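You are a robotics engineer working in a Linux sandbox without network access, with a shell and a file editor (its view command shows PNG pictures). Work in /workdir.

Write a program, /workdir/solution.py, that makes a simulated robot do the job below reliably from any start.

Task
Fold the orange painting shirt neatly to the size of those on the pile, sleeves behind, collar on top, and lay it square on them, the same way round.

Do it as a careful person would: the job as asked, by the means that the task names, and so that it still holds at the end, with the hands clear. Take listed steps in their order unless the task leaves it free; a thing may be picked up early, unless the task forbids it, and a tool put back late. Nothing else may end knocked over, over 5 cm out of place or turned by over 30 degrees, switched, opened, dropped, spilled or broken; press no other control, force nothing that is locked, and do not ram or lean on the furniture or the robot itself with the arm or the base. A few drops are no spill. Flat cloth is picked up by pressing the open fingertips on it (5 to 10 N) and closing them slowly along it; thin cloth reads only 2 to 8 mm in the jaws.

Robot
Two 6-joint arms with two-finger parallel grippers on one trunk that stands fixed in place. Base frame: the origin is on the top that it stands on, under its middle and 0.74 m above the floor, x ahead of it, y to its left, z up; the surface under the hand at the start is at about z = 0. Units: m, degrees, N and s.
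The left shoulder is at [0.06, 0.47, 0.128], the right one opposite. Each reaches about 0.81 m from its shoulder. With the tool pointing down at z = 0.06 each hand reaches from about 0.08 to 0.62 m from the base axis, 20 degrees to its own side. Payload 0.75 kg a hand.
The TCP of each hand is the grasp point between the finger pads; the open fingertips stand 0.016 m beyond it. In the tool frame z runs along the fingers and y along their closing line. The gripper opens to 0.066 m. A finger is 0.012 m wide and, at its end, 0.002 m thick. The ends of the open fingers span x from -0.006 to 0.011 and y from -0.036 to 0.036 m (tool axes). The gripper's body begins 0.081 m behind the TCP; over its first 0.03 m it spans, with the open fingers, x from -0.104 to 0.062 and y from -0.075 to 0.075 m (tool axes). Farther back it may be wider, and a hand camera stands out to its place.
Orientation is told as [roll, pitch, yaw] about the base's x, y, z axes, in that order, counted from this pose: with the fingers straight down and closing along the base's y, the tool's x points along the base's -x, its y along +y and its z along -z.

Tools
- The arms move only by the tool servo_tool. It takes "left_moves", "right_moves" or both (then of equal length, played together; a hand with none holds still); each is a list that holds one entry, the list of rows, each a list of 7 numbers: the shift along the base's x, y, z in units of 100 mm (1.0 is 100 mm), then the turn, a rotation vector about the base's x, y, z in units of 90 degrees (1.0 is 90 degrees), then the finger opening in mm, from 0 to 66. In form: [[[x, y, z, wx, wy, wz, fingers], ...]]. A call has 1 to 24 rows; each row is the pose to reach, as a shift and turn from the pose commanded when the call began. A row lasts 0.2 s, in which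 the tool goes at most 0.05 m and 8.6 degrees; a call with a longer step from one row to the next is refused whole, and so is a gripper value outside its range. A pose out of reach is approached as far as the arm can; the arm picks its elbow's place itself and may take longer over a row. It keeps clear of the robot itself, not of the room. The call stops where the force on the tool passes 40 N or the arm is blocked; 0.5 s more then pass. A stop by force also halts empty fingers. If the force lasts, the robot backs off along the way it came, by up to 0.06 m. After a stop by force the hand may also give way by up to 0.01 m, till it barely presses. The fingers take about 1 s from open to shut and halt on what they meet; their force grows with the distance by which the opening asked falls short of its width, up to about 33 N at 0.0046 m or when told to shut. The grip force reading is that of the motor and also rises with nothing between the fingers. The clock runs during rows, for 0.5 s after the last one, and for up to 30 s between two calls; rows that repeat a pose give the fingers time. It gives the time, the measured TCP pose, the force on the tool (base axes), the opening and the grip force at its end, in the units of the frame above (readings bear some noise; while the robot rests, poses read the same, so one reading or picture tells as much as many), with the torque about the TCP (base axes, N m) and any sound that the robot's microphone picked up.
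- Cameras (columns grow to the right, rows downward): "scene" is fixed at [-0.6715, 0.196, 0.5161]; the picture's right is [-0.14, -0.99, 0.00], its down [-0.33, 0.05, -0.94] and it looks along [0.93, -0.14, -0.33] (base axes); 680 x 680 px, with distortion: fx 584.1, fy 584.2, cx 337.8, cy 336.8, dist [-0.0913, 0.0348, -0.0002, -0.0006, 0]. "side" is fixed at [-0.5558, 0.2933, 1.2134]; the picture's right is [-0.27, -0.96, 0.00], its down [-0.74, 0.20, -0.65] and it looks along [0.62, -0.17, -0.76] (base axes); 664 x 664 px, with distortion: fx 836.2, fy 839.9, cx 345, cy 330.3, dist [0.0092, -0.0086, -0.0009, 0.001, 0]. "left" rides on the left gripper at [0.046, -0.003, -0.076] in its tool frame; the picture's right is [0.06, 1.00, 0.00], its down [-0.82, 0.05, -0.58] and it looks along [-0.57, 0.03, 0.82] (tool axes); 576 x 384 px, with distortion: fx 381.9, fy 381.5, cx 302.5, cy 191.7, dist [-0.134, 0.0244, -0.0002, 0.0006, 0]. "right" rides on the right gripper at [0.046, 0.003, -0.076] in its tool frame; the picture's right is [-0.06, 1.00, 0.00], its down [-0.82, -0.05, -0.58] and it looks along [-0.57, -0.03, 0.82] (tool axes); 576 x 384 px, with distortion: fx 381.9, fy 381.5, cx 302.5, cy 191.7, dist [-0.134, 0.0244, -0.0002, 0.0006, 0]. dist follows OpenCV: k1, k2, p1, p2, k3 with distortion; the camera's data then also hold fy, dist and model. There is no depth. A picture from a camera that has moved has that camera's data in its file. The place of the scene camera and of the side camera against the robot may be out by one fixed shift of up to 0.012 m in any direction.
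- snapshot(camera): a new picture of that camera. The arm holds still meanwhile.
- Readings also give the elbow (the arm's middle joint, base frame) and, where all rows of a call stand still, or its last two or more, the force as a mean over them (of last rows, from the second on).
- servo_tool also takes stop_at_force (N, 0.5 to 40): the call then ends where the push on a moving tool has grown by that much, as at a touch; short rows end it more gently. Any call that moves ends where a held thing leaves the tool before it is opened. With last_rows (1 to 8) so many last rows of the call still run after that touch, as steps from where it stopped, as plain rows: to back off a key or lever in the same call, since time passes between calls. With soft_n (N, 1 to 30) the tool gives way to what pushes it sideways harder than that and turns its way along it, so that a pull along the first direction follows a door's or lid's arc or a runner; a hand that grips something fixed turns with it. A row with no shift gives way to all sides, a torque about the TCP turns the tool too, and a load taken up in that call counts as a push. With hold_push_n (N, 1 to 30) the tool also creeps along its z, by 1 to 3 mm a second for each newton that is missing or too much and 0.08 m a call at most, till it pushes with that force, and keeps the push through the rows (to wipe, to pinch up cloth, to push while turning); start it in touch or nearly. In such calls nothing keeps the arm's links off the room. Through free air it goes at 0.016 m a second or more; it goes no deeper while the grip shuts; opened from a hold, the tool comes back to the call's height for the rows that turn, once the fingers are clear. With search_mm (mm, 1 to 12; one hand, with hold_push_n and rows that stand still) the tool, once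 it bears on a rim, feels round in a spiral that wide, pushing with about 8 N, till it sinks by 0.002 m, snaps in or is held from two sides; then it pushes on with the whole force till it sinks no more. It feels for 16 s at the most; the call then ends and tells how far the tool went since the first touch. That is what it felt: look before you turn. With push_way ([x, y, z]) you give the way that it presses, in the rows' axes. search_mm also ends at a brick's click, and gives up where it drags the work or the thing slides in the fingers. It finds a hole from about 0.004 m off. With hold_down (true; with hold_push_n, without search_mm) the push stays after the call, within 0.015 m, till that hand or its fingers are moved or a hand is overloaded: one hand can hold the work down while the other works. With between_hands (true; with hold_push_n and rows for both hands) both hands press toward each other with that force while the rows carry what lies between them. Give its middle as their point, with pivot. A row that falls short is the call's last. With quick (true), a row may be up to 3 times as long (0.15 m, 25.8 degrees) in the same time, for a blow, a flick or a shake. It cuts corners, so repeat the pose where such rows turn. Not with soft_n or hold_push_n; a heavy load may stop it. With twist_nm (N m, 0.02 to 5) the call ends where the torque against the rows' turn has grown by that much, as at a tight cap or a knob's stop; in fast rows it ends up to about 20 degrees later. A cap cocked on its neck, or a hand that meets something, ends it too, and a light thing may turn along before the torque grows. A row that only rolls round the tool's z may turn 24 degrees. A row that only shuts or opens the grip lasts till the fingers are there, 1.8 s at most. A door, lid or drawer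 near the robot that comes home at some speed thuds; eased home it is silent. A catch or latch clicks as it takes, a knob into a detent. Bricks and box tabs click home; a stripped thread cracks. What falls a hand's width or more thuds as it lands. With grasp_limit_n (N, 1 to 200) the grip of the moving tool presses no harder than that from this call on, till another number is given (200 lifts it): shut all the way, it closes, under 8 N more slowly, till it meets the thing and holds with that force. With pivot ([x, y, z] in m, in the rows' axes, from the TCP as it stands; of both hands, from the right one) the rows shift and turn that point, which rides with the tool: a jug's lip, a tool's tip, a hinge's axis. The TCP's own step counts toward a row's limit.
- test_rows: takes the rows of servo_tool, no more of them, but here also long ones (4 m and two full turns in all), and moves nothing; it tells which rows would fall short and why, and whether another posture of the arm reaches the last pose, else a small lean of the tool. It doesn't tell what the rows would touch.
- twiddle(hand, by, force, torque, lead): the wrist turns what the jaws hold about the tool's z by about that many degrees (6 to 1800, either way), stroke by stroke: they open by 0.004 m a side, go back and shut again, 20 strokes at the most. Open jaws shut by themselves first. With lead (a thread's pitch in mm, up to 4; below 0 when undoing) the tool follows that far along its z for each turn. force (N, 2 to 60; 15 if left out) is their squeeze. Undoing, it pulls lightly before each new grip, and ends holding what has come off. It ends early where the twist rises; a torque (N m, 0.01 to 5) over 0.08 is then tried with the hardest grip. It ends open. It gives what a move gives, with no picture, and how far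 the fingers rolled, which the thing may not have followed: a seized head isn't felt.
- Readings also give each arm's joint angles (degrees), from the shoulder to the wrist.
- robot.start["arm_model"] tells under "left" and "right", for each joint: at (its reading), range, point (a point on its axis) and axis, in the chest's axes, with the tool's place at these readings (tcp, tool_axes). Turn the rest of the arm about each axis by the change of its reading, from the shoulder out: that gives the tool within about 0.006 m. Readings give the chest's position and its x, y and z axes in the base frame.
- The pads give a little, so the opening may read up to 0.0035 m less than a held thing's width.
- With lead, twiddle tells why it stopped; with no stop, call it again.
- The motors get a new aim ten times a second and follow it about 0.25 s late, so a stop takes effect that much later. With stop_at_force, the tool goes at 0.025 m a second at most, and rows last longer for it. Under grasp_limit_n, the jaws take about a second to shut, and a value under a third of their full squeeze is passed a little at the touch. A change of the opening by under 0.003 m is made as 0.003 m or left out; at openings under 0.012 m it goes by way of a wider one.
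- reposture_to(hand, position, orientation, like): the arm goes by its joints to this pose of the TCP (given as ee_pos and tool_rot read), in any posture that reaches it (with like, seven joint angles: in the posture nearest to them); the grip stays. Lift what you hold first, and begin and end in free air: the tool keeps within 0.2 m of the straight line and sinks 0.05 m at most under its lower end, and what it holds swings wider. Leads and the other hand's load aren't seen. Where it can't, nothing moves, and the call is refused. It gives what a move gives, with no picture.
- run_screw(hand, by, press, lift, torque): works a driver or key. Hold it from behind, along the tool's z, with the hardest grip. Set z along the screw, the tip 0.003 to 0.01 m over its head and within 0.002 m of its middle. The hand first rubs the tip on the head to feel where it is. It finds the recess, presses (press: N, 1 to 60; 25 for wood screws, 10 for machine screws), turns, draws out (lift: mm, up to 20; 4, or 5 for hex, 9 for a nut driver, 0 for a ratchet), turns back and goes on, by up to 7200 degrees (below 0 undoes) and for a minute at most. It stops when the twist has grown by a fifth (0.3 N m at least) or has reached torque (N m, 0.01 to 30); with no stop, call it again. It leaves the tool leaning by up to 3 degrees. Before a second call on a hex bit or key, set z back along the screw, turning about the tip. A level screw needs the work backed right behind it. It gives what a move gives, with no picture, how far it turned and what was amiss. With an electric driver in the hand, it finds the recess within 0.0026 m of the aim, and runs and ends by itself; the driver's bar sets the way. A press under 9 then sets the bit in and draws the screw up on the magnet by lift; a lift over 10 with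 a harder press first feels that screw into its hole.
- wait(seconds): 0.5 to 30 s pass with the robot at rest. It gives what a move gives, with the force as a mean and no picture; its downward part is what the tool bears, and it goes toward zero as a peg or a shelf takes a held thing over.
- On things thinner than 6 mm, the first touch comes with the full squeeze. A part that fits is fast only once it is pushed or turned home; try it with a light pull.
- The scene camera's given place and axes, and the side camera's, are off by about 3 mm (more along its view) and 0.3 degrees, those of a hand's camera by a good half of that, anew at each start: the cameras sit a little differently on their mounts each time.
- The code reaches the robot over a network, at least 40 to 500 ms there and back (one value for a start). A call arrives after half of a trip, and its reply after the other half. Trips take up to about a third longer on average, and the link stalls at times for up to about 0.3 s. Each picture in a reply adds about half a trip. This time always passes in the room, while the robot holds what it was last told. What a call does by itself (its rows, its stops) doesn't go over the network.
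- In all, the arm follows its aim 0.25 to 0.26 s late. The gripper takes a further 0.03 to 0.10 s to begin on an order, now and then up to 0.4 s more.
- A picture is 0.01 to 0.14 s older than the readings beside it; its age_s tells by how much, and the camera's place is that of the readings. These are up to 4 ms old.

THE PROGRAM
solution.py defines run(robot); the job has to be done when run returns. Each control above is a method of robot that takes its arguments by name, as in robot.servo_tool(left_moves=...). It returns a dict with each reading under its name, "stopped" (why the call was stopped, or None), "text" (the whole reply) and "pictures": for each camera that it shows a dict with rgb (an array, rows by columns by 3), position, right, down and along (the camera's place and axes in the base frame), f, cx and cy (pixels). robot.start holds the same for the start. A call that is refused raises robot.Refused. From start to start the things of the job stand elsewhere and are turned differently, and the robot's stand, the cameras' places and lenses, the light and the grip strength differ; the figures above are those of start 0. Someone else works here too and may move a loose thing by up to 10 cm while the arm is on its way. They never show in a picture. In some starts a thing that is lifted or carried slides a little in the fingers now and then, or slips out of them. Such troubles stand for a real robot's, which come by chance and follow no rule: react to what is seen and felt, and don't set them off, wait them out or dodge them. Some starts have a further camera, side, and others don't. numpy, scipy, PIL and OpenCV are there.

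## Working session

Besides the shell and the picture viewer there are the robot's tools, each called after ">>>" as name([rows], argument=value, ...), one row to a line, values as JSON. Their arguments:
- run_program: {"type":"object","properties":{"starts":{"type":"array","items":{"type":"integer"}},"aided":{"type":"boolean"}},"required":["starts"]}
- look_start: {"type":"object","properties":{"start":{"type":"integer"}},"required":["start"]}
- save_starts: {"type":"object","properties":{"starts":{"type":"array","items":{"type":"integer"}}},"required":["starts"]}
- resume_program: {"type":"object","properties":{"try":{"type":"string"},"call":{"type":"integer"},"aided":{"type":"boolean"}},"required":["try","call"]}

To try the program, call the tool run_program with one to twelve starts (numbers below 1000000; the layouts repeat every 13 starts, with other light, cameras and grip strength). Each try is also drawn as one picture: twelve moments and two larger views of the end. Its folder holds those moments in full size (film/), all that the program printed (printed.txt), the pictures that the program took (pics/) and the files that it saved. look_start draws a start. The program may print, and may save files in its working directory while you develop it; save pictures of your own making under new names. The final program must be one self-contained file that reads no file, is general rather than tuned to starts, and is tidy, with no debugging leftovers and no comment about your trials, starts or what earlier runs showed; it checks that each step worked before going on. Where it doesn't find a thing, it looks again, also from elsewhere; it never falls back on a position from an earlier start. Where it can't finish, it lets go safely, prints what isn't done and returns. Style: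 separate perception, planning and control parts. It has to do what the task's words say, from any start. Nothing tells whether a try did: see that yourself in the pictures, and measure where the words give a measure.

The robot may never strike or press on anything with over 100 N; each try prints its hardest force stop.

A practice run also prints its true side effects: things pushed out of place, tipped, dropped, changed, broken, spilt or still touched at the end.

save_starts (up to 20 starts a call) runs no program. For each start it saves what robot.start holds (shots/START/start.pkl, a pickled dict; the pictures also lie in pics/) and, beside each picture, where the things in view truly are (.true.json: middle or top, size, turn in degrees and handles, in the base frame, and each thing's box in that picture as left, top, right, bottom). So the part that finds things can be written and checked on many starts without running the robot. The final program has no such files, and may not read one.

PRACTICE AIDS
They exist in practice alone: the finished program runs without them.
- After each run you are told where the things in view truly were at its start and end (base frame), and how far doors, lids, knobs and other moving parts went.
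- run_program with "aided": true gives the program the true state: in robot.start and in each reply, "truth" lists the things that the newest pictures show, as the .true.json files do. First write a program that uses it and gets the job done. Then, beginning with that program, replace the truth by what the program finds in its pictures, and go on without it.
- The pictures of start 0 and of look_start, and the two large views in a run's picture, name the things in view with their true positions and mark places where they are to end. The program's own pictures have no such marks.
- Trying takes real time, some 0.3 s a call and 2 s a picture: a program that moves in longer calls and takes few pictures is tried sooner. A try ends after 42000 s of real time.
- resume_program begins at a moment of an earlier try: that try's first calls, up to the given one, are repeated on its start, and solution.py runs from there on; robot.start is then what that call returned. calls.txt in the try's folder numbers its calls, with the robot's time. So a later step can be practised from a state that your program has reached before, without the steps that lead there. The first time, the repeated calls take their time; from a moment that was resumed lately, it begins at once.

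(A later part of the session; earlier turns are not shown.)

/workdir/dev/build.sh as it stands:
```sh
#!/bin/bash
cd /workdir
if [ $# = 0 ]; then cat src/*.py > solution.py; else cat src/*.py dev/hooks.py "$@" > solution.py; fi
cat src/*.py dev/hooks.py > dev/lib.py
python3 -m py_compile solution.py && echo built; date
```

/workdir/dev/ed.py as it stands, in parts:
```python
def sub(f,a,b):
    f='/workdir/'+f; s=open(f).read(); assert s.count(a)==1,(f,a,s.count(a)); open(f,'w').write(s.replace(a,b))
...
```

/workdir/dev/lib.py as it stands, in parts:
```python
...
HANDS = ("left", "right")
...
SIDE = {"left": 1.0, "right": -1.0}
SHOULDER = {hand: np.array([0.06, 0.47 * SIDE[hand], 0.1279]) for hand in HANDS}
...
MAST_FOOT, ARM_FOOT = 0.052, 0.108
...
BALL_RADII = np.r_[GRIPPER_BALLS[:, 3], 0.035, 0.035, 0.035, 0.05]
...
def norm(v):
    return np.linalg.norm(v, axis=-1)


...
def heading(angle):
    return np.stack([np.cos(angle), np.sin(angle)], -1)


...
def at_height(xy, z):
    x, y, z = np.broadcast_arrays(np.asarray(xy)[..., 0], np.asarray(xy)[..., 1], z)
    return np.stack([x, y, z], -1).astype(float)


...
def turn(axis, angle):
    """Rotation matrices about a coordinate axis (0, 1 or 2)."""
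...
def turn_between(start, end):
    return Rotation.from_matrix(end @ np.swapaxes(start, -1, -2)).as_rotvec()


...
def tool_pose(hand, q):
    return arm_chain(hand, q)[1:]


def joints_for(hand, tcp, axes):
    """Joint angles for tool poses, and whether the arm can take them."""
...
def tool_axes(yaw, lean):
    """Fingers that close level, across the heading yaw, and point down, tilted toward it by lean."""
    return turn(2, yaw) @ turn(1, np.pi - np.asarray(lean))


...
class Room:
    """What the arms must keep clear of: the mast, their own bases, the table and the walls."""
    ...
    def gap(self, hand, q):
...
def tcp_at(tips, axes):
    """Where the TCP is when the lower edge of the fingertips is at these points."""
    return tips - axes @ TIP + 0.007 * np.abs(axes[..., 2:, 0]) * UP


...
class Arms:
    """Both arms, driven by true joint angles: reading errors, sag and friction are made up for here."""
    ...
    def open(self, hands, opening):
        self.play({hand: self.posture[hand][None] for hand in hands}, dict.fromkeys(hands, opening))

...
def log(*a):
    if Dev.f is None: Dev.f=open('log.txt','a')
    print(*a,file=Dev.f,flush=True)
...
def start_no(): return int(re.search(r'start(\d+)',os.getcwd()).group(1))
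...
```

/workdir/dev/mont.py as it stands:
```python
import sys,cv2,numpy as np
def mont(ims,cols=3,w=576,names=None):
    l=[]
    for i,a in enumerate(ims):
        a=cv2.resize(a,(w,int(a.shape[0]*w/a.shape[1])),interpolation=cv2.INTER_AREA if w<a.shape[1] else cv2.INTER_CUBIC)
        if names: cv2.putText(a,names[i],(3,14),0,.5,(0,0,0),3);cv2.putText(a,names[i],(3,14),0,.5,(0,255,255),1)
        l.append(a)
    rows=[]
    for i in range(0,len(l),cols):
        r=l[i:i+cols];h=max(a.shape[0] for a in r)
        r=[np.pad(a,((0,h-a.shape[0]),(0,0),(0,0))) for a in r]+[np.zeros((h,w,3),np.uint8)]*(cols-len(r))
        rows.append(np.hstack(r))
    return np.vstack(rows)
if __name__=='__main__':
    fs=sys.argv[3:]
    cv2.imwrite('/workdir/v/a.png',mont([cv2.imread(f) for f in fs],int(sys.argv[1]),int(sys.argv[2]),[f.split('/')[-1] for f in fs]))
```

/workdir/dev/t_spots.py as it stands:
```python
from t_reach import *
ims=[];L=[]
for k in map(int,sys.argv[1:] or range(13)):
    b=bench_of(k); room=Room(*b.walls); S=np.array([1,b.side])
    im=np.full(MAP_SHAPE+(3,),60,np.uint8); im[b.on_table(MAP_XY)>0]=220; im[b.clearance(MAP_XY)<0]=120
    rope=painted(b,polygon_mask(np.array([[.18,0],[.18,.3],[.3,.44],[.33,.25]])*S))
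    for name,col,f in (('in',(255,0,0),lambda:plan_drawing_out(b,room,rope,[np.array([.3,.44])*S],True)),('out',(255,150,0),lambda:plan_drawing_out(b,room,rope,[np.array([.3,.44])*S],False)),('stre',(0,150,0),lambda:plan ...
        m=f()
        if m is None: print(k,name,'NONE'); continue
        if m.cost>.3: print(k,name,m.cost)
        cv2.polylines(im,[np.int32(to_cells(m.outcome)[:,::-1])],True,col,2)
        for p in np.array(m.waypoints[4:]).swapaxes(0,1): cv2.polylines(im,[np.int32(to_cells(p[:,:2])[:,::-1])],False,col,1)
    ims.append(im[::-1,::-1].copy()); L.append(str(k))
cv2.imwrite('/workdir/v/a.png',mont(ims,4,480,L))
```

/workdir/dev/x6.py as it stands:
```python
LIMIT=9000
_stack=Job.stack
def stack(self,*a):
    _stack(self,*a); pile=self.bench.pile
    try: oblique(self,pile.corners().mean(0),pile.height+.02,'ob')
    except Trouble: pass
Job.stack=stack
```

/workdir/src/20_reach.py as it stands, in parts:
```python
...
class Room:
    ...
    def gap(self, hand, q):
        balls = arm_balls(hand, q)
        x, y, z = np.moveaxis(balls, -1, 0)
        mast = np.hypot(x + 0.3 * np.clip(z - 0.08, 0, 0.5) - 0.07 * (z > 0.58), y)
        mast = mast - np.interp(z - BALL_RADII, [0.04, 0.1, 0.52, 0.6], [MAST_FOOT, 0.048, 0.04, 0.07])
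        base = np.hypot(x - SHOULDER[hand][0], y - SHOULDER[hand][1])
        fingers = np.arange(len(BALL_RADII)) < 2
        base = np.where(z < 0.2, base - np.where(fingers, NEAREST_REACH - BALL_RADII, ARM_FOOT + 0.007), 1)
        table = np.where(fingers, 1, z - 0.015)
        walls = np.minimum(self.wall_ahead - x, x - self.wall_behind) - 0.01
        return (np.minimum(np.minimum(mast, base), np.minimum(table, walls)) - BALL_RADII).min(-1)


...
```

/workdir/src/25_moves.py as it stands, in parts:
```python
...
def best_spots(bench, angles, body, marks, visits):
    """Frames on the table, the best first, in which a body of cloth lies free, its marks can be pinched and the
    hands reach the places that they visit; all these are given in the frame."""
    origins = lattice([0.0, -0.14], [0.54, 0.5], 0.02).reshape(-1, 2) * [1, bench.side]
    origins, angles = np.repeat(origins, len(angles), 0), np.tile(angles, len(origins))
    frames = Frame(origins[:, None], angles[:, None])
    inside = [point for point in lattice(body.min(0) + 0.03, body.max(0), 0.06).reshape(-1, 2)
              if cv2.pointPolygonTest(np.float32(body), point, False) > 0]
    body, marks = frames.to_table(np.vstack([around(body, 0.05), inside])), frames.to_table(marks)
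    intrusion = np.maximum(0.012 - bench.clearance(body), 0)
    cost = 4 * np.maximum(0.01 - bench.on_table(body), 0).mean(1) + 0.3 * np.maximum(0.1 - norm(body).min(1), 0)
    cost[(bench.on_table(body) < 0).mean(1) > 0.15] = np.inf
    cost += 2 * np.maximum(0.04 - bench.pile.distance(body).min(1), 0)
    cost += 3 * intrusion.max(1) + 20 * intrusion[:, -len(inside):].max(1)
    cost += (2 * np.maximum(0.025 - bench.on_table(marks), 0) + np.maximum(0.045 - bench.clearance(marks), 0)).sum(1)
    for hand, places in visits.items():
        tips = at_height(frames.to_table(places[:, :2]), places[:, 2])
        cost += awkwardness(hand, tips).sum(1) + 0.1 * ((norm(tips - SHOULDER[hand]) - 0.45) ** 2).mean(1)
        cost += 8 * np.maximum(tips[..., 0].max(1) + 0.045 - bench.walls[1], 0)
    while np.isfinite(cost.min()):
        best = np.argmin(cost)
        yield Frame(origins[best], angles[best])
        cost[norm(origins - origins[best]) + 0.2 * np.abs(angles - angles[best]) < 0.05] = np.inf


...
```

>>> run_program(starts=[2], aided=true)

```text
start 2: the program ran to its end; ended at 25 s after 75 calls; force stops 0; side effects: none; picture: runs/018_start2/film.png
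truly, at the start (base frame, m): orange painting shirt middle [0.191, -0.222, 0.028], its own corners (two of the hem, then the upper outer ends) [[0.256, -0.231, 0.002], [0.216, -0.148, 0.002], [0.182, -0.126, 0.001], [0.246, -0.297, 0.001]], the middle of its top edge [0.09, -0.215, 0.002], 21% lying open; orange paint pot middle [0.349, 0.74, 0.024], turned -90.0 degrees; folded orange shirt middle [0.21, 0.25, 0.031], turned 77.0 degrees; black paint pot middle [0.275, 0.74, 0.024], turned -90.0 degrees; folded orange shirt middle [0.2, 0.25, 0.01], turned 74.0 degrees; blue paint pot middle [0.201, 0.74, 0.024], turned -90.0 degrees; purple paint pot middle [0.386, 0.81, 0.024], turned -90.0 degrees; yellow paint pot middle [0.238, 0.81, 0.024], turned -90.0 degrees; green paint pot middle [0.127, 0.74, 0.024], turned -90.0 degrees; red paint pot middle [0.164, 0.81, 0.024], turned -90.0 degrees
truly, at the end (base frame, m): orange painting shirt middle [0.191, -0.222, 0.028], its own corners (two of the hem, then the upper outer ends) [[0.256, -0.231, 0.002], [0.216, -0.148, 0.002], [0.182, -0.126, 0.001], [0.246, -0.297, 0.001]], the middle of its top edge [0.09, -0.215, 0.002], 21% lying open; orange paint pot middle [0.349, 0.74, 0.024], turned -90.0 degrees; folded orange shirt middle [0.21, 0.25, 0.031], turned 77.0 degrees; black paint pot middle [0.275, 0.74, 0.024], turned -90.0 degrees; folded orange shirt middle [0.2, 0.25, 0.01], turned 74.0 degrees; blue paint pot middle [0.201, 0.74, 0.024], turned -90.0 degrees; purple paint pot middle [0.386, 0.81, 0.024], turned -90.0 degrees; yellow paint pot middle [0.238, 0.81, 0.024], turned -90.0 degrees; green paint pot middle [0.127, 0.74, 0.024], turned -90.0 degrees; red paint pot middle [0.164, 0.81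, 0.024], turned -90.0 degrees
right hand would fall short: row 23, 24 (row 23: the arm would meet the robot's body; short by 0.007 m and 0.0 degrees; no clear posture reaches the last pose from here)
```

```bash
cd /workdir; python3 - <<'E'
import pickle,re
out=pickle.load(open('runs/018_start2/map.pkl','rb'))
last=None
for k,b,z,r,t in out:
    if (k,b)!=last: print(); print(k,b,end=': '); last=(k,b)
    m=re.search(r'\(row (\d+): (.*?); short by (\S+) m',t)
    print(f'z{z}: {r[int(m[1])-1]:.3f} {m[2][-10:]}' if m else f'z{z}: ok' if 'REFUSED' not in t else t[:60],end=' | ')
E
```

```text
base 0: z0.0: 0.105 bot's body | z0.04: 0.115 bot's body | z0.075: 0.115 bot's body | z0.11: ok | z0.15: ok | 
base 15: z0.0: 0.110 bot's body | z0.04: 0.115 bot's body | z0.075: 0.115 bot's body | z0.11: ok | z0.15: ok | 
base 30: z0.0: 0.105 bot's body | z0.04: 0.115 bot's body | z0.075: 0.115 bot's body | z0.11: ok | z0.15: ok | 
base 45: z0.0: 0.105 bot's body | z0.04: 0.115 bot's body | z0.075: 0.115 bot's body | z0.11: ok | z0.15: ok | 
base 60: z0.0: 0.105 bot's body | z0.04: 0.115 bot's body | z0.075: 0.115 bot's body | z0.11: ok | z0.15: ok | 
base 75: z0.0: 0.105 bot's body | z0.04: 0.110 bot's body | z0.075: 0.110 bot's body | z0.11: ok | z0.15: ok | 
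base 90: z0.0: 0.105 bot's body | z0.04: 0.110 bot's body | z0.075: 0.110 bot's body | z0.11: ok | z0.15: ok | 
base 105: z0.0: 0.105 bot's body | z0.04: 0.110 bot's body | z0.075: 0.110 bot's body | z0.11: ok | z0.15: ok | 
base 120: z0.0: 0.105 bot's body | z0.04: 0.110 bot's body | z0.075: 0.110 bot's body | z0.11: ok | z0.15: ok | 
mast -120: z0.0: 0.250  shoulder) | z0.075: 0.250  shoulder) | z0.15: 0.250  shoulder) | 
mast -100: z0.0: 0.250  shoulder) | z0.075: 0.250  shoulder) | z0.15: 0.250  shoulder) | 
mast -80: z0.0: 0.080 bot's body | z0.075: ok | z0.15: 0.070  shoulder) | 
mast -60: z0.0: 0.085 bot's body | z0.075: 0.050 bot's body | z0.15: ok | 
mast -40: z0.0: 0.085 bot's body | z0.075: 0.050 bot's body | z0.15: ok | 
mast -20: z0.0: 0.080 bot's body | z0.075: 0.050 bot's body | z0.15: ok | 
mast 0: z0.0: 0.080 bot's body | z0.075: 0.050 bot's body | z0.15: ok | 
mast 20: z0.0: 0.080 bot's body | z0.075: 0.050 bot's body | z0.15: 0.250  stretched | 
mast 40: z0.0: 0.250  shoulder) | z0.075: 0.250  stretched | z0.15: 0.250  stretched | 
mast 60: z0.0: 0.250  stretched | z0.075: 0.250  stretched | z0.15: 0.250  stretched | 
```

```bash
cd /workdir; cat > dev/x7.py <<'E'
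def run(robot):
    arms=Arms(robot); out=[]; rng=np.random.default_rng(start_no())
    global NEAREST_REACH
    NEAREST_REACH=.12
    def test(hand,q):
        o,A=arms.order[hand]; Q=np.linspace(arms.posture[hand],q,13)[1:]
        tcp,axes=tool_pose(hand,Q)
        rows=np.column_stack([10*(tcp-o),turn_between(A,axes)/(np.pi/2),np.full(len(Q),32)])
        try: t=robot.test_rows(**{hand+'_moves':[rows.tolist()]})['text']
        except robot.Refused as e: t='REFUSED '+str(e)
        out.append((hand,Q,t))
    q0=np.radians([-41,9,142,28,78,-163])
    if start_no()==0:
        test('left',q0)
        for j in range(6):
            for d in (-20,-8,-3,3,8,20): test('left',q0+np.radians(d)*np.eye(6)[j])
    while len(out)<400:
        hand=HANDS[rng.integers(2)]
        tip=at_height(SHOULDER[hand][:2]+rng.uniform(.12,.24)*heading(SIDE[hand]*rng.uniform(-1.8,.5)),rng.choice([0,0,.04,.1]))
        axes=turn(2,rng.uniform(0,7))@turn(1,rng.uniform(0,1))@tool_axes(rng.uniform(0,7),0)
        q,ok=joints_for(hand,tcp_at(tip,axes),axes)
        if ok and arms.room.gap(hand,q)>-.015: test(hand,q)
    pickle.dump(out,open('map.pkl','wb'))
E
dev/build.sh dev/x7.py
```

```text
built
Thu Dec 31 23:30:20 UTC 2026
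```

>>> run_program(starts=[0,1], aided=true)

```text
start 0: the program ran to its end; ended at 49 s after 400 calls; force stops 0; side effects: none; picture: runs/019_start0/film.png
truly, at the start (base frame, m): orange painting shirt middle [0.197, 0.194, 0.028], its own corners (two of the hem, then the upper outer ends) [[0.133, 0.184, 0.002], [0.195, 0.116, 0.002], [0.234, 0.104, 0.001], [0.123, 0.25, 0.001]], the middle of its top edge [0.297, 0.217, 0.002], 20% lying open; folded orange shirt middle [0.241, -0.158, 0.031], turned -83.0 degrees; folded orange shirt middle [0.253, -0.148, 0.01], turned -86.0 degrees
truly, at the end (base frame, m): orange painting shirt middle [0.197, 0.194, 0.028], its own corners (two of the hem, then the upper outer ends) [[0.133, 0.184, 0.002], [0.195, 0.116, 0.002], [0.234, 0.104, 0.001], [0.123, 0.25, 0.001]], the middle of its top edge [0.297, 0.217, 0.002], 20% lying open; folded orange shirt middle [0.241, -0.158, 0.031], turned -83.0 degrees; folded orange shirt middle [0.253, -0.148, 0.01], turned -86.0 degrees

start 1: the program ran to its end; ended at 79 s after 400 calls; force stops 0; side effects: none; picture: runs/019_start1/film.png
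truly, at the start (base frame, m): orange painting shirt middle [0.127, 0.1, 0.028], its own corners (two of the hem, then the upper outer ends) [[0.069, 0.13, 0.002], [0.08, 0.039, 0.002], [0.105, 0.006, 0.001], [0.1, 0.189, 0.001]], the middle of its top edge [0.221, 0.06, 0.002], 21% lying open; folded orange shirt middle [0.136, -0.265, 0.031], turned -100.0 degrees; folded orange shirt middle [0.145, -0.267, 0.01], turned -103.0 degrees
truly, at the end (base frame, m): orange painting shirt middle [0.127, 0.1, 0.028], its own corners (two of the hem, then the upper outer ends) [[0.069, 0.13, 0.002], [0.08, 0.039, 0.002], [0.105, 0.006, 0.001], [0.1, 0.189, 0.001]], the middle of its top edge [0.221, 0.06, 0.002], 21% lying open; folded orange shirt middle [0.136, -0.265, 0.031], turned -100.0 degrees; folded orange shirt middle [0.145, -0.267, 0.01], turned -103.0 degrees
```

```bash
cd /workdir/dev; cat > p_.py <<'E'
from t_reach import *
import pickle,re
lib.NEAREST_REACH=.12
out=sum((pickle.load(open(f,'rb')) for f in sorted(glob.glob('../runs/019_*/map.pkl'))),[])
room=Room(); n=0
for i,(h,Q,t) in enumerate(out):
    m=re.search(r'short: row ([\d, ]+) \(row (\d+): (.*?); short by (\S+) m',t)
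    if m:
        q=Q[int(m[2])-1]; p,A=tool_pose(h,q); n+=1
        if n<70: print(i,h[0],m[1],'|',np.degrees(q).round().astype(int),m[3][-14:],m[4],'gap %.3f r %.3f z %.3f tilt %.0f'%(room.gap(h,q),norm((p-SHOULDER[h])[:2]),p[2],np.degrees(np.arccos(-A[2,2]))))
print(n,len(out),out[0][2])
E
./py p_.py
```

```text
0 l 12 | [ -41    9  142   28   78 -163] e robot's body 0.011 gap 0.013 r 0.152 z 0.032 tilt 53
1 l 12 | [ -61    9  142   28   78 -163] e robot's body 0.012 gap 0.013 r 0.152 z 0.032 tilt 53
2 l 12 | [ -49    9  142   28   78 -163] e robot's body 0.013 gap 0.013 r 0.152 z 0.032 tilt 53
3 l 12 | [ -44    9  142   28   78 -163] e robot's body 0.012 gap 0.013 r 0.152 z 0.032 tilt 53
4 l 12 | [ -38    9  142   28   78 -163] e robot's body 0.01 gap 0.013 r 0.152 z 0.032 tilt 53
5 l 12 | [ -33    9  142   28   78 -163] e robot's body 0.009 gap 0.013 r 0.152 z 0.032 tilt 53
8 l 12 | [ -41    1  142   28   78 -163] e robot's body 0.004 gap 0.011 r 0.162 z 0.050 tilt 47
9 l 12 | [ -41    6  142   28   78 -163] e robot's body 0.009 gap 0.014 r 0.156 z 0.039 tilt 51
10 l 12 | [ -41   12  142   28   78 -163] e robot's body 0.013 gap 0.003 r 0.148 z 0.026 tilt 56
11 l 12 | [ -41   17  142   28   78 -163] e robot's body 0.018 gap -0.014 r 0.140 z 0.017 tilt 60
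12 l 11, 12 | [ -37   25  139   26   80 -149] e robot's body 0.021 gap -0.034 r 0.135 z 0.003 tilt 65
16 l 11, 12 | [ -37    6  142   26   80 -149] e robot's body 0.01 gap 0.009 r 0.147 z 0.040 tilt 52
17 l 9, 10, 11, 12 | [ -30    1  139   21   83 -122] e robot's body 0.003 gap 0.014 r 0.151 z 0.058 tilt 46
18 l 7, 8, 9, 10, 11, 12 | [-23  -4 138  16  86 -94] e robot's body 0.003 gap 0.011 r 0.141 z 0.075 tilt 43
19 l 10, 11, 12 | [ -34    4  136    7   81 -135] e robot's body 0.012 gap 0.032 r 0.146 z 0.044 tilt 41
20 l 11, 12 | [ -37    6  139   18   80 -149] e robot's body 0.012 gap 0.023 r 0.145 z 0.037 tilt 47
21 l 12 | [ -41    9  142   25   78 -163] e robot's body 0.017 gap 0.012 r 0.143 z 0.030 tilt 52
22 l 12 | [ -41    9  142   31   78 -163] e robot's body 0.005 gap 0.013 r 0.161 z 0.035 tilt 54
27 l 12 | [ -41    9  142   28   75 -163] e robot's body 0.008 gap 0.010 r 0.157 z 0.025 tilt 50
28 l 12 | [ -41    9  142   28   81 -163] e robot's body 0.013 gap 0.010 r 0.147 z 0.041 tilt 56
29 l 11, 12 | [ -37    6  139   26   87 -149] e robot's body 0.005 gap 0.017 r 0.149 z 0.061 tilt 56
30 l 12 | [ -41    9  142   28   98 -163] e robot's body 0.012 gap -0.002 r 0.126 z 0.092 tilt 72
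31 l 12 | [ -41    9  142   28   78 -183] m this posture 0.01 gap -0.004 r 0.152 z 0.032 tilt 53
32 l 12 | [ -41    9  142   28   78 -171] e robot's body 0.012 gap 0.007 r 0.152 z 0.032 tilt 53
33 l 12 | [ -41    9  142   28   78 -166] e robot's body 0.012 gap 0.013 r 0.152 z 0.032 tilt 53
34 l 12 | [ -41    9  142   28   78 -160] e robot's body 0.011 gap 0.011 r 0.152 z 0.032 tilt 53
35 l 12 | [ -41    9  142   28   78 -155] e robot's body 0.009 gap 0.010 r 0.152 z 0.032 tilt 53
36 l 12 | [ -41    9  142   28   78 -143] e robot's body 0.01 gap 0.007 r 0.152 z 0.032 tilt 53
37 r 12 | [ 51  -4 147  32  76  20] e robot's body 0.01 gap -0.010 r 0.153 z 0.055 tilt 47
47 r 12 | [-43 -18 156  22  44 -21] e robot's body 0.006 gap -0.014 r 0.172 z 0.016 tilt 15
60 l 12 | [  8  -8 149  22  56  37] e robot's body 0.004 gap 0.000 r 0.172 z 0.017 tilt 23
69 l 11, 12 | [  69  -29  137   -1   73 -124]  the shoulder) 0.005 gap 0.072 r 0.192 z 0.128 tilt 1
77 l 11, 12 | [  21   12  140  -38   74 -135] e robot's body 0.006 gap -0.004 r 0.195 z 0.025 tilt 53
79 l 12 | [ -29  -11  145   21   74 -117] e robot's body 0.01 gap -0.011 r 0.151 z 0.057 tilt 33
80 l 10, 11, 12 | [  80   -4  125   -5   78 -104]  the shoulder) 0.011 gap 0.076 r 0.232 z 0.087 tilt 20
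90 l 11, 12 | [ 46   0 139  -3  72 117] e robot's body 0.007 gap 0.020 r 0.149 z 0.030 tilt 32
95 l 11, 12 | [  73  -11  131  -19   90 -114]  the shoulder) 0.005 gap 0.063 r 0.180 z 0.122 tilt 35
100 l 12 | [  78  -20  134   18   70 -124]  the shoulder) 0.007 gap 0.105 r 0.226 z 0.118 tilt 17
102 r 12 | [ 15   3 144  21  67 -91] e robot's body 0.01 gap 0.009 r 0.153 z 0.015 tilt 37
109 l 12 | [ 84 -27 140 -12  83 -99]  the shoulder) 0.007 gap 0.028 r 0.146 z 0.116 tilt 20
111 r 12 | [-20  -6 143  16  44 163]  the shoulder) 0.003 gap 0.003 r 0.237 z 0.016 tilt 11
116 l 12 | [107  -3 140  -6  53 -75]  the shoulder) 0.013 gap 0.040 r 0.215 z 0.016 tilt 11
121 l 12 | [  42   -9  131   29   85 -153]  the shoulder) 0.004 gap 0.052 r 0.213 z 0.118 tilt 38
126 r 12 | [-28  -1 151  32  62  77] e robot's body 0.017 gap -0.013 r 0.154 z 0.014 tilt 39
161 r 10, 11, 12 | [  89   -9  127   -8   92 -101]  the shoulder) 0.009 gap 0.064 r 0.179 z 0.123 tilt 31
163 r 12 | [  45    0  144   16   67 -153] e robot's body 0.027 gap 0.003 r 0.148 z 0.018 tilt 33
169 r 10, 11, 12 | [  58    7  127   15   74 -139]  the shoulder) 0.008 gap 0.054 r 0.225 z 0.038 tilt 32
177 l 11, 12 | [  50   14  131  -20   81 -125]  the shoulder) 0.006 gap 0.014 r 0.187 z 0.027 tilt 48
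187 l 11, 12 | [107  -9 154 -53  51 -34] e robot's body 0.01 gap 0.004 r 0.222 z 0.032 tilt 38
188 l 12 | [  12  -24  140  -13   88 -165]  the shoulder) 0.002 gap 0.016 r 0.133 z 0.117 tilt 27
219 r 11, 12 | [112  -4 141 -20  60 -64]  the shoulder) 0.012 gap 0.030 r 0.205 z 0.027 tilt 22
230 l 10, 11, 12 | [  76    1  134    2   77 -105]  the shoulder) 0.011 gap 0.036 r 0.167 z 0.043 tilt 33
240 l 10, 11, 12 | [  60    3  129    5   78 -126]  the shoulder) 0.008 gap 0.067 r 0.198 z 0.049 tilt 31
241 r 8, 9, 10, 11, 12 | [  82   -5  131  -24   59 -110]  the shoulder) 0.01 gap 0.079 r 0.278 z 0.067 tilt 21
243 r 12 | [ 54   6 145 -24  70 -46] e robot's body 0.02 gap -0.008 r 0.140 z 0.014 tilt 45
258 l 12 | [ -53  -14  146   20   71 -142] e robot's body 0.011 gap -0.005 r 0.157 z 0.058 tilt 28
260 r 12 | [ -7 -10 152  43  37 114] e robot's body 0.007 gap -0.015 r 0.234 z 0.016 tilt 26
267 l 11, 12 | [  69  -14  147  -13   44 -102]  the shoulder) 0.008 gap 0.027 r 0.222 z 0.033 tilt 10
268 l 12 | [ -35    2  142   13   69 -139] e robot's body 0.014 gap 0.014 r 0.146 z 0.018 tilt 35
279 r 12 | [ 80  10 139   7  74  98] e robot's body 0.012 gap 0.006 r 0.134 z 0.012 tilt 43
282 l 12 | [ 34 -12 154  26  54   6] e robot's body 0.029 gap -0.008 r 0.155 z 0.016 tilt 25
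286 l 12 | [  55  -40  146    4   75 -138]  the shoulder) 0.004 gap 0.021 r 0.141 z 0.116 tilt 4
291 l 10, 11, 12 | [  45  -11  131  -13   69 -131]  the shoulder) 0.005 gap 0.041 r 0.234 z 0.087 tilt 15
294 r 12 | [ 64  -9 148 -12  58 114] e robot's body 0.011 gap -0.011 r 0.155 z 0.017 tilt 19
317 r 12 | [ 57   2 144 -18  67 -50] e robot's body 0.012 gap 0.004 r 0.148 z 0.015 tilt 36
322 r 12 | [-43 -20 148  13  69   5] e robot's body 0.004 gap -0.015 r 0.141 z 0.057 tilt 20
327 r 10, 11, 12 | [  44    4  110    6   95 -138]  the shoulder) 0.006 gap 0.143 r 0.258 z 0.127 tilt 29
337 l 12 | [ 74 -20 155   0  45  35] e robot's body 0.004 gap -0.008 r 0.162 z 0.016 tilt 1
347 l 10, 11, 12 | [  65  -14  133   -3   60 -113]  the shoulder) 0.007 gap 0.062 r 0.249 z 0.087 tilt 3
139 800 left hand would fall short: row 12 (row 12: the arm would meet the robot's body; short by 0.011 m and 7.0 degrees; no clear posture reaches the last pose from here; it does with the tool turned by [2.0, 9.0, -12.0] degrees about the base axes)
```

```bash
cd /workdir/dev; grep -h "cut short" ../runs/0{09,17}_*/log.txt | cut -c1-200 | sort | uniq -c; python3 - <<'E'
import re,glob,numpy as np
n=0
for f in glob.glob('/workdir/runs/017*/log.txt'):
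    last={}
    for l in open(f):
        m=re.match(r'#(\d+) t=\S+ (?:r=\S+ )?([lr]) n=\S+ tip \[(.*?)\].*? q \[(.*?)\]',l)
        if m:
            q=np.array(m[4].split(),float); y=q[0]-q[5]
            if m[2] in last and abs(y-last[m[2]])>200: n+=1; n<4 and print(l[:200])
            last[m[2]]=y
print(n)
E
cat > p_.py <<'E'
from t_reach import *
import pickle,re
out=sum((pickle.load(open(f,'rb')) for f in sorted(glob.glob('../runs/019_*/map.pkl'))),[])
X=[];Y=[]
for i,(h,Q,t) in enumerate(out):
    m=re.search(r'short: row ([\d, ]+) \(row (\d+): (.*?); short by (\S+) m',t)
    if m and 'body' not in m[3]: continue
    first=int(m[2]) if m else 99
    for k,q in enumerate(Q):
        if k+1<=first and k>5:
            p,A=tool_pose(h,q); X.append((p-SHOULDER[h]*[1,1,0],A,q,h)); Y.append(k+1==first)
Y=np.array(Y); P=np.array([x[0] for x in X]); A=np.array([x[1] for x in X]); print(len(Y),Y.sum())
for back in (0,.02,.04,.05,.06,.08,.1):
    c=P-back*A[:,:,2]
    for H in (0,.02,.04,.06,.08,.1,.13):
        d=np.hypot(norm(c[:,:2]),np.maximum(c[:,2]-H,0)); t=d[Y].max(); print(f'{t:.3f}:{(d[~Y]<t).sum()}',end=' ')
    print(back)
for back in (0,.02,.04,.05,.06,.08,.1):
    c=P-back*A[:,:,2]
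    for H in (0,.02,.04,.06,.08,.1,.13):
        d=np.hypot(np.maximum(norm(c[:,:2])-.105,0),np.maximum(c[:,2]-H,0)); t=d[Y].max(); print(f'{t:.3f}:{(d[~Y]<t).sum()}',end=' ')
    print(back)
c=P-.05*A[:,:,2]
import matplotlib; matplotlib.use('Agg'); import matplotlib.pyplot as pl
pl.scatter(norm(c[:,:2]),c[:,2],c=np.where(Y,'r','b'),s=6); pl.xlim(.1,.26); pl.ylim(0,.2); pl.savefig('../v/a.png')
E
./py p_.py
```

```text
      6 LETGO <run_path>.Trouble: a move was cut short (it fell short)
      1 LETGO <run_path>.Trouble: a move was cut short (stopped in row 3 (right hand): the force on the tool passed its limit at 48 N (the readings are from after the stop) (hand on the other arm); the comman
      1 LETGO <run_path>.Trouble: a move was cut short (stopped in row 3 (right hand): the force on the tool passed its limit at 49 N (the readings are from after the stop) (hand on the other arm); the comman
      1 LETGO <run_path>.Trouble: a move was cut short (stopped in row 3 (right hand): the force on the tool passed its limit at 61 N (the readings are from after the stop) (hand on the other arm); the comman
      1 LETGO <run_path>.Trouble: a move was cut short (stopped in row 5 (right hand): the force on the tool passed its limit at 66 N (the readings are from after the stop) (hand on the other arm); the comman
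      1 LETGO <run_path>.Trouble: a move was cut short (stopped in row 6 (left hand): the force on the tool passed its limit at 52 N (the readings are from after the stop) (hand on the other arm); the command
      1 LETGO <run_path>.Trouble: a move was cut short (stopped in row 7 (left hand): the force on the tool passed its limit at 46 N (the readings are from after the stop) (hand on the other arm); the command
#7 t=10.4 r=23 r n=16q tip [ 0.297 -0.323  0.186] err [-0.9 -1.3 -1.2] q [  23  -14  110   12   86 -147] F [2.8, 1.2, 0.8] w 65.9 0.2  

#54 t=87.1 r=708 l n=12q tip [0.136 0.122 0.079] err [-3.2 -1.3  2.7] q [ 76   3 113   4  61 -46] F [0.4, -0.5, 1.4] w 35.9 0.0  

#65 t=117.7 r=1160 r n=12q tip [ 0.21  -0.036  0.075] err [-2.9  0.5  0.2] q [ 71  23  84   0  73 -17] F [-1.4, -4.3, -0.7] w 31.9 0.0  

161
4390 74
0.234:1662 0.234:1907 0.234:2120 0.234:2283 0.234:2417 0.234:2501 0.234:2564 0
0.231:1159 0.229:1339 0.228:1525 0.228:1724 0.228:1863 0.228:1974 0.228:2070 0.02
0.229:774 0.225:880 0.223:1018 0.223:1212 0.223:1356 0.223:1487 0.223:1610 0.04
0.229:634 0.224:725 0.222:827 0.221:963 0.221:1113 0.221:1244 0.221:1388 0.05
0.229:502 0.224:571 0.220:658 0.218:778 0.218:904 0.218:1035 0.218:1171 0.06
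0.233:336 0.224:349 0.219:386 0.215:462 0.214:566 0.213:662 0.213:787 0.08
0.252:468 0.243:495 0.236:529 0.230:577 0.226:651 0.224:726 0.223:891 0.1
0.130:1188 0.129:1492 0.129:1809 0.129:2079 0.129:2282 0.129:2427 0.129:2547 0
0.128:786 0.124:950 0.123:1210 0.123:1447 0.123:1674 0.123:1847 0.123:2021 0.02
0.129:550 0.122:613 0.119:716 0.118:928 0.118:1140 0.118:1325 0.118:1536 0.04
0.131:440 0.123:505 0.117:581 0.116:710 0.116:898 0.116:1085 0.116:1300 0.05
0.136:411 0.124:405 0.117:465 0.114:540 0.113:702 0.113:860 0.113:1070 0.06
0.154:462 0.137:406 0.121:313 0.112:320 0.109:384 0.108:506 0.108:671 0.08
0.173:507 0.156:455 0.141:429 0.131:443 0.124:478 0.119:532 0.118:716 0.1Traceback (most recent call last):
  File "/workdir/dev/p_.py", line 24, in <module>
    import matplotlib; matplotlib.use('Agg'); import matplotlib.pyplot as pl
    ^^^^^^^^^^^^^^^^^
ModuleNotFoundError: No module named 'matplotlib'
```

```bash
cd /workdir/dev; python3 - <<'E'
s=open('p_.py').read(); s=s[:s.index('for back in')]
s+='''
from scipy.optimize import differential_evolution
def g(v):
    out=[]
    for x,y,z,H,R in v.reshape(-1,5):
        for s in (1,-1):
            c=P+A@np.array([x,s*y,z]); out.append(np.hypot(norm(c[:,:2]),np.maximum(c[:,2]-H,0))-R)
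    return np.min(out,0)
def loss(v): d=g(v); return (np.maximum(d[Y]+.001,0)).sum()*3+np.maximum(.001-d[~Y],0).sum()
near=norm(P[:,:2])<.26; P,A,Y=P[near],A[near],Y[near]
for n in (1,2):
    r=differential_evolution(loss,[(-.1,.1),(0,.08),(-.2,.02),(-.03,.15),(.05,.26)]*n,seed=1,maxiter=250,tol=1e-4); d=g(r.x)
    print(r.x.round(3),r.fun,(d[Y]>0).sum(),(d[~Y]<0).sum(),d[Y].max(),d[~Y].min())
'''
open('p_.py','w').write(s)
E
OMP_NUM_THREADS=1 ./py p_.py
```

```text
4390 74
[-0.015  0.006 -0.071  0.044  0.186] 0.7127326516281036 15 41 0.018401463561284387 -0.015641898791831088
[-0.02   0.009 -0.095 -0.029  0.226  0.     0.02  -0.015  0.043  0.145] 0.4194962264489536 10 40 0.004971372291488585 -0.021837295396123613
```

```bash
cd /workdir/dev; cp p_.py t_body.py; cat > p_.py <<'E'
from ed import *
sub('src/20_reach.py','''        base = np.where(z < 0.2, base - np.where(fingers, NEAREST_REACH - BALL_RADII, ARM_FOOT + 0.007), 1)
''','''        base = np.where(fingers, np.hypot(base, np.maximum(z - 0.043, 0)) - NEAREST_REACH + BALL_RADII[0],
                        np.where(z < 0.2, base - ARM_FOOT - 0.009, 1))
''')
sub('src/25_moves.py','''        cost += 8 * np.maximum(tips[..., 0].max(1) + 0.045 - bench.walls[1], 0)
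''','''        cost += 8 * np.maximum(tips[..., 0].max(1) + 0.045 - bench.walls[1], 0)
        cost += 20 * np.maximum(NEAREST_REACH + 0.022 - norm(tips[..., :2] - SHOULDER[hand][:2]).min(1), 0)
''')
s=open('t_body.py').read(); s=s[:s.index('from scipy.opt')]+'''
room=Room(); G=np.array([room.gap(x[3],x[2]) for x in X]); print(np.sort(G[Y])[-12:],(G[~Y]<0).sum())
'''
open('t_body.py','w').write(s)
E
./py p_.py; ./build.sh dev/x6.py; ./py t_body.py; V=1 ./py t_spots.py 2 5 6 11 12 1 7 0 2>&1 | tail -20
```

```text
built
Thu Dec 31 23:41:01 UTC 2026
4390 74
[-0.0087 -0.0076 -0.0075 -0.0062 -0.0052 -0.0038 -0.0037 -0.0034 -0.0033  0.0019  0.003   0.0075] 248
1 stre 0.3490406506844904
```

View /workdir/v/a.png

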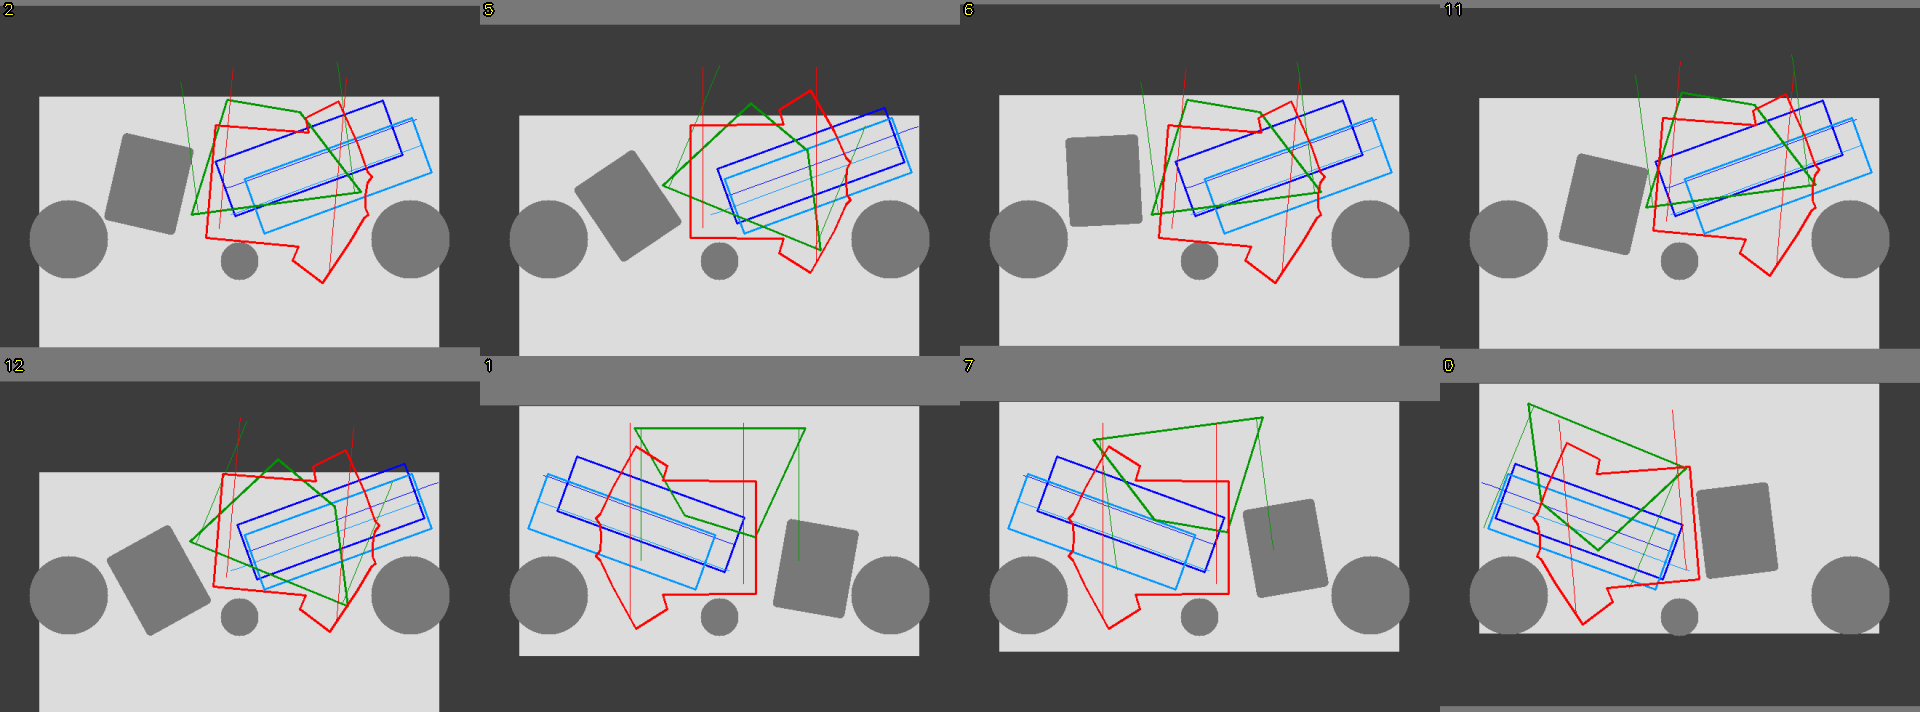

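```bash
cd /workdir/dev; cat ld.py seq.py sum.sh; ./sum.sh 017 250 | head -60
```

```text
import sys,glob,pickle,os
sys.path.insert(0,'/workdir/dev')
from lib import *
from mont import mont
def ldv(f):
    d=pickle.load(open(f,'rb')); v=View.__new__(View); v.__dict__.update(d); v.rgb=cv2.imdecode(d['rgb'],1); return v
def vw(run,k,n): return ldv(glob.glob(f'/workdir/runs/{run:03d}_start{k}/d/v{n:03d}_*.pkl')[0])
def patch(v,c,ang,w,h,z=.004,s=.001):
    """picture up = heading ang"""
    i,j=np.indices((int(h/s),int(w/s))); u=heading(ang)
    P=np.asarray(c)[:2]+((h/2-i*s)[...,None])*u+((w/2-j*s)[...,None])*across(u)
    return v.sample(at_height(P,z))[...,::-1].copy()
def grid(a,step=50):
    a=a.copy(); a[::step,::3]=(0,255,255); a[::3,::step]=(0,255,255); return a
def sight_of(run,k,n):
    nos,h,b=pickle.load(open(f'/workdir/runs/{run:03d}_start{k}/d/look{n:03d}.pkl','rb'))
    s=Sight(unpack_bench(b),h)
    for i in nos: s.add(vw(run,k,i))
    return s
def looks(run):
    import re
    return sorted((int(re.search(r'start(\d+)',f).group(1)),int(re.search(r'look(\d+)',f).group(1))) for f in glob.glob(f'/workdir/runs/{run:03d}_start*/d/look*.pkl'))
def cached(run):
    """(k,n,sight,truth) for all looks"""
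    import zlib
    out=[]; os.makedirs('/tmp/c',exist_ok=True)
    for k,n in looks(run):
        f=f'/tmp/c/{run}_{k}_{n}.z'
        if not os.path.exists(f):
            s=sight_of(run,k,n); t=next((t for t in s.views[-1].truth or [] if 'painting' in t['name']),None)
            open(f,'wb').write(zlib.compress(pickle.dumps((s.rgb,s.quality.astype(np.float16),s.height,pack_bench(s.bench),t)),1))
        rgb,q,h,b,t=pickle.loads(zlib.decompress(open(f,'rb').read()))
        s=Sight(unpack_bench(b),h); s.rgb=rgb; s.quality=q.astype(float); s.trace_cloth()
        yield k,n,s,t
import sys,glob,cv2,numpy as np
sys.path.insert(0,'/workdir/dev')
from mont import mont
run=int(sys.argv[1]); cols=int(sys.argv[2]); w=int(sys.argv[3]); out=[]
for k in sys.argv[4:]:
    fs=sorted(glob.glob(f'/workdir/runs/{run:03d}_start{k}/m*.jpg'))
    if fs: out.append(mont([cv2.imread(f) for f in fs],cols,w,[k+':'+f.split('/')[-1][1:-4] for f in fs]))
cv2.imwrite('/workdir/v/a.png',np.vstack(out))
#!/bin/bash
for d in /workdir/runs/$(printf %03d $1)_start*; do echo ${d##*start}: $(grep -h "^VAR\|^MOVE\|noplan\|LETGO\|TRANSFER\|held False" $d/log.txt | awk '{print $1=="MOVE"? substr($2,1,4) : ($1=="noplan"? "!" substr($2,1,4) : ($1=="VAR"? $2"="$3$4 : ($1=="held"? "MISS" : "["substr($0,index($0,":")+1,70)"]")))}' | tr '\n' ' ' | cut -c1-${2:-420}); done
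19: half stac
```

```bash
cd /workdir/dev; ./sum.sh 17 300; ./sum.sh 9 200; cat > p_.py <<'E'
from ld import *
ims=[];L=[]
for run in (9,17):
  for d in sorted(glob.glob(f'../runs/{run:03d}_*')):
    fs=sorted(glob.glob(d+'/m*.jpg'))
    for a,b in zip(fs,fs[1:]):
        if 'stre' in a: ims.append(cv2.imread(b)); L.append(d[-2:]+':'+b.split('/')[-1][1:-4])
cv2.imwrite('../v/a.png',mont(ims,9,215,L)); print(len(ims))
E
./py p_.py
```

```text
26: draw draw stre [ a move was cut short (it fell short)] draw draw stre draw stre draw stre draw stre draw stre draw stre draw stre draw stre draw
27: draw draw stre draw stre spre spre side side towi !half half [ the shirt is not folded like the others] draw draw stre spre spre spre side side
28: draw draw stre [ the shirt was not found] [ the shirt was not found] [ the shirt was not found] [ the shirt was not found] [ the shirt was not found] [ the shirt was not found] [ the shirt was not found] [ the shirt was not found] [ the shirt was not found] [ the shirt was not found] [ the shirt was
29: draw draw stre spre spre side side towi [ a move was cut short (stopped in row 6 (left hand): the force on the ] draw draw stre draw stre draw stre draw stre draw stre draw stre draw stre
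30: draw draw stre spre spre side side towi half MISS half MISS half MISS [ the fingers got no hold on the cloth] draw draw stre draw stre draw stre draw stre draw stre draw
31: draw draw stre draw draw stre draw stre draw stre spre draw stre draw draw stre spre spre spre
32: draw draw stre [ the shirt was not found] [ the shirt was not found] [ the shirt was not found] [ the shirt was not found] [ the shirt was not found] [ the shirt was not found] [ the shirt was not found] [ the shirt was not found] [ the shirt was not found] [ the shirt was not found] [ the shirt was
33: draw draw stre draw stre spre side side towi half [ the shirt is not folded like the others] draw draw stre spre side side towi half carr
35: draw draw stre draw stre draw stre spre spre side side !towi towi [ a move was cut short (stopped in row 7 (left hand): the force on the ] draw draw stre draw stre draw stre draw stre draw stre
36: draw draw stre draw stre spre spre spre side side towi half carr [ the shirt came open on the pile] clea draw draw stre draw stre draw
37: draw draw stre [ the shirt was not found] [ the shirt was not found] [ the shirt was not found] [ the shirt was not found] [ the shirt was not found] [ the shirt was not found] [ the shirt was not found] [ the shirt was not found] [ the shirt was not found] [ the shirt was not found] [ the shirt was
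38: draw draw stre spre side [ a side did not stay folded in] spre side side towi [ a move was cut short (stopped in row 5 (right hand): the force on the] [ a move was cut short (stopped in row 3 (right hand): the force on the] [ a move was cut short (stopped in row 3 (right hand): the force on the] [ a
13: iron=0 rise=0.6 half=x38 tr=('foldx','fold') draw draw stre draw draw stre draw stre spre spre spre spre
14: iron=0.03 rise=1 half=a36 tr=('fold2','side') draw draw stre draw stre spre draw draw stre spre spre side side
15: iron=0.03 rise=1 half=a36 tr=('collar2','fold') draw draw stre [ a move was cut short (it fell short)] draw draw stre draw stre spre spre spre spre
16: iron=0.03 rise=0.6 half=a36 tr=('fold','foldx') draw draw stre spre spre spre side side half
18: iron=0 rise=1 half=x40 tr=('fold','side') draw draw stre spre spre spre spre spre [ the cloth slipped out of the fingers] draw draw stre
19: iron=0.03 rise=0.6 half=a60 tr=('side','fold') draw draw stre spre spre side side half MISS
20: iron=0 rise=1 half=x40 tr=('fold2','side') draw draw stre spre spre side side half
21: iron=0.03 rise=1 half=x38 tr=('fold','foldx') draw draw stre spre side side half
22: iron=0 rise=0.6 half=x40 tr=('side','fold') draw draw stre draw draw stre draw stre spre side side half
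23: iron=0 rise=1 half=a60 tr=('collar2','fold') draw draw stre draw draw stre spre spre side side half [TRANSFER collar2] tran [TRANSFER fold]
24: iron=0 rise=0.6 half=x38 tr=('fold','side') draw draw stre [ a move was cut short (it fell short)] draw draw stre draw stre spre [ a move was cut short (it fell short)] spre spre side
25: iron=0.03 rise=0.6 half=a60 tr=('foldx','fold') draw draw stre draw draw [ a move was cut short (it fell short)] draw draw stre [ a move was cut short (it fell short)] draw draw stre draw draw stre
80
```

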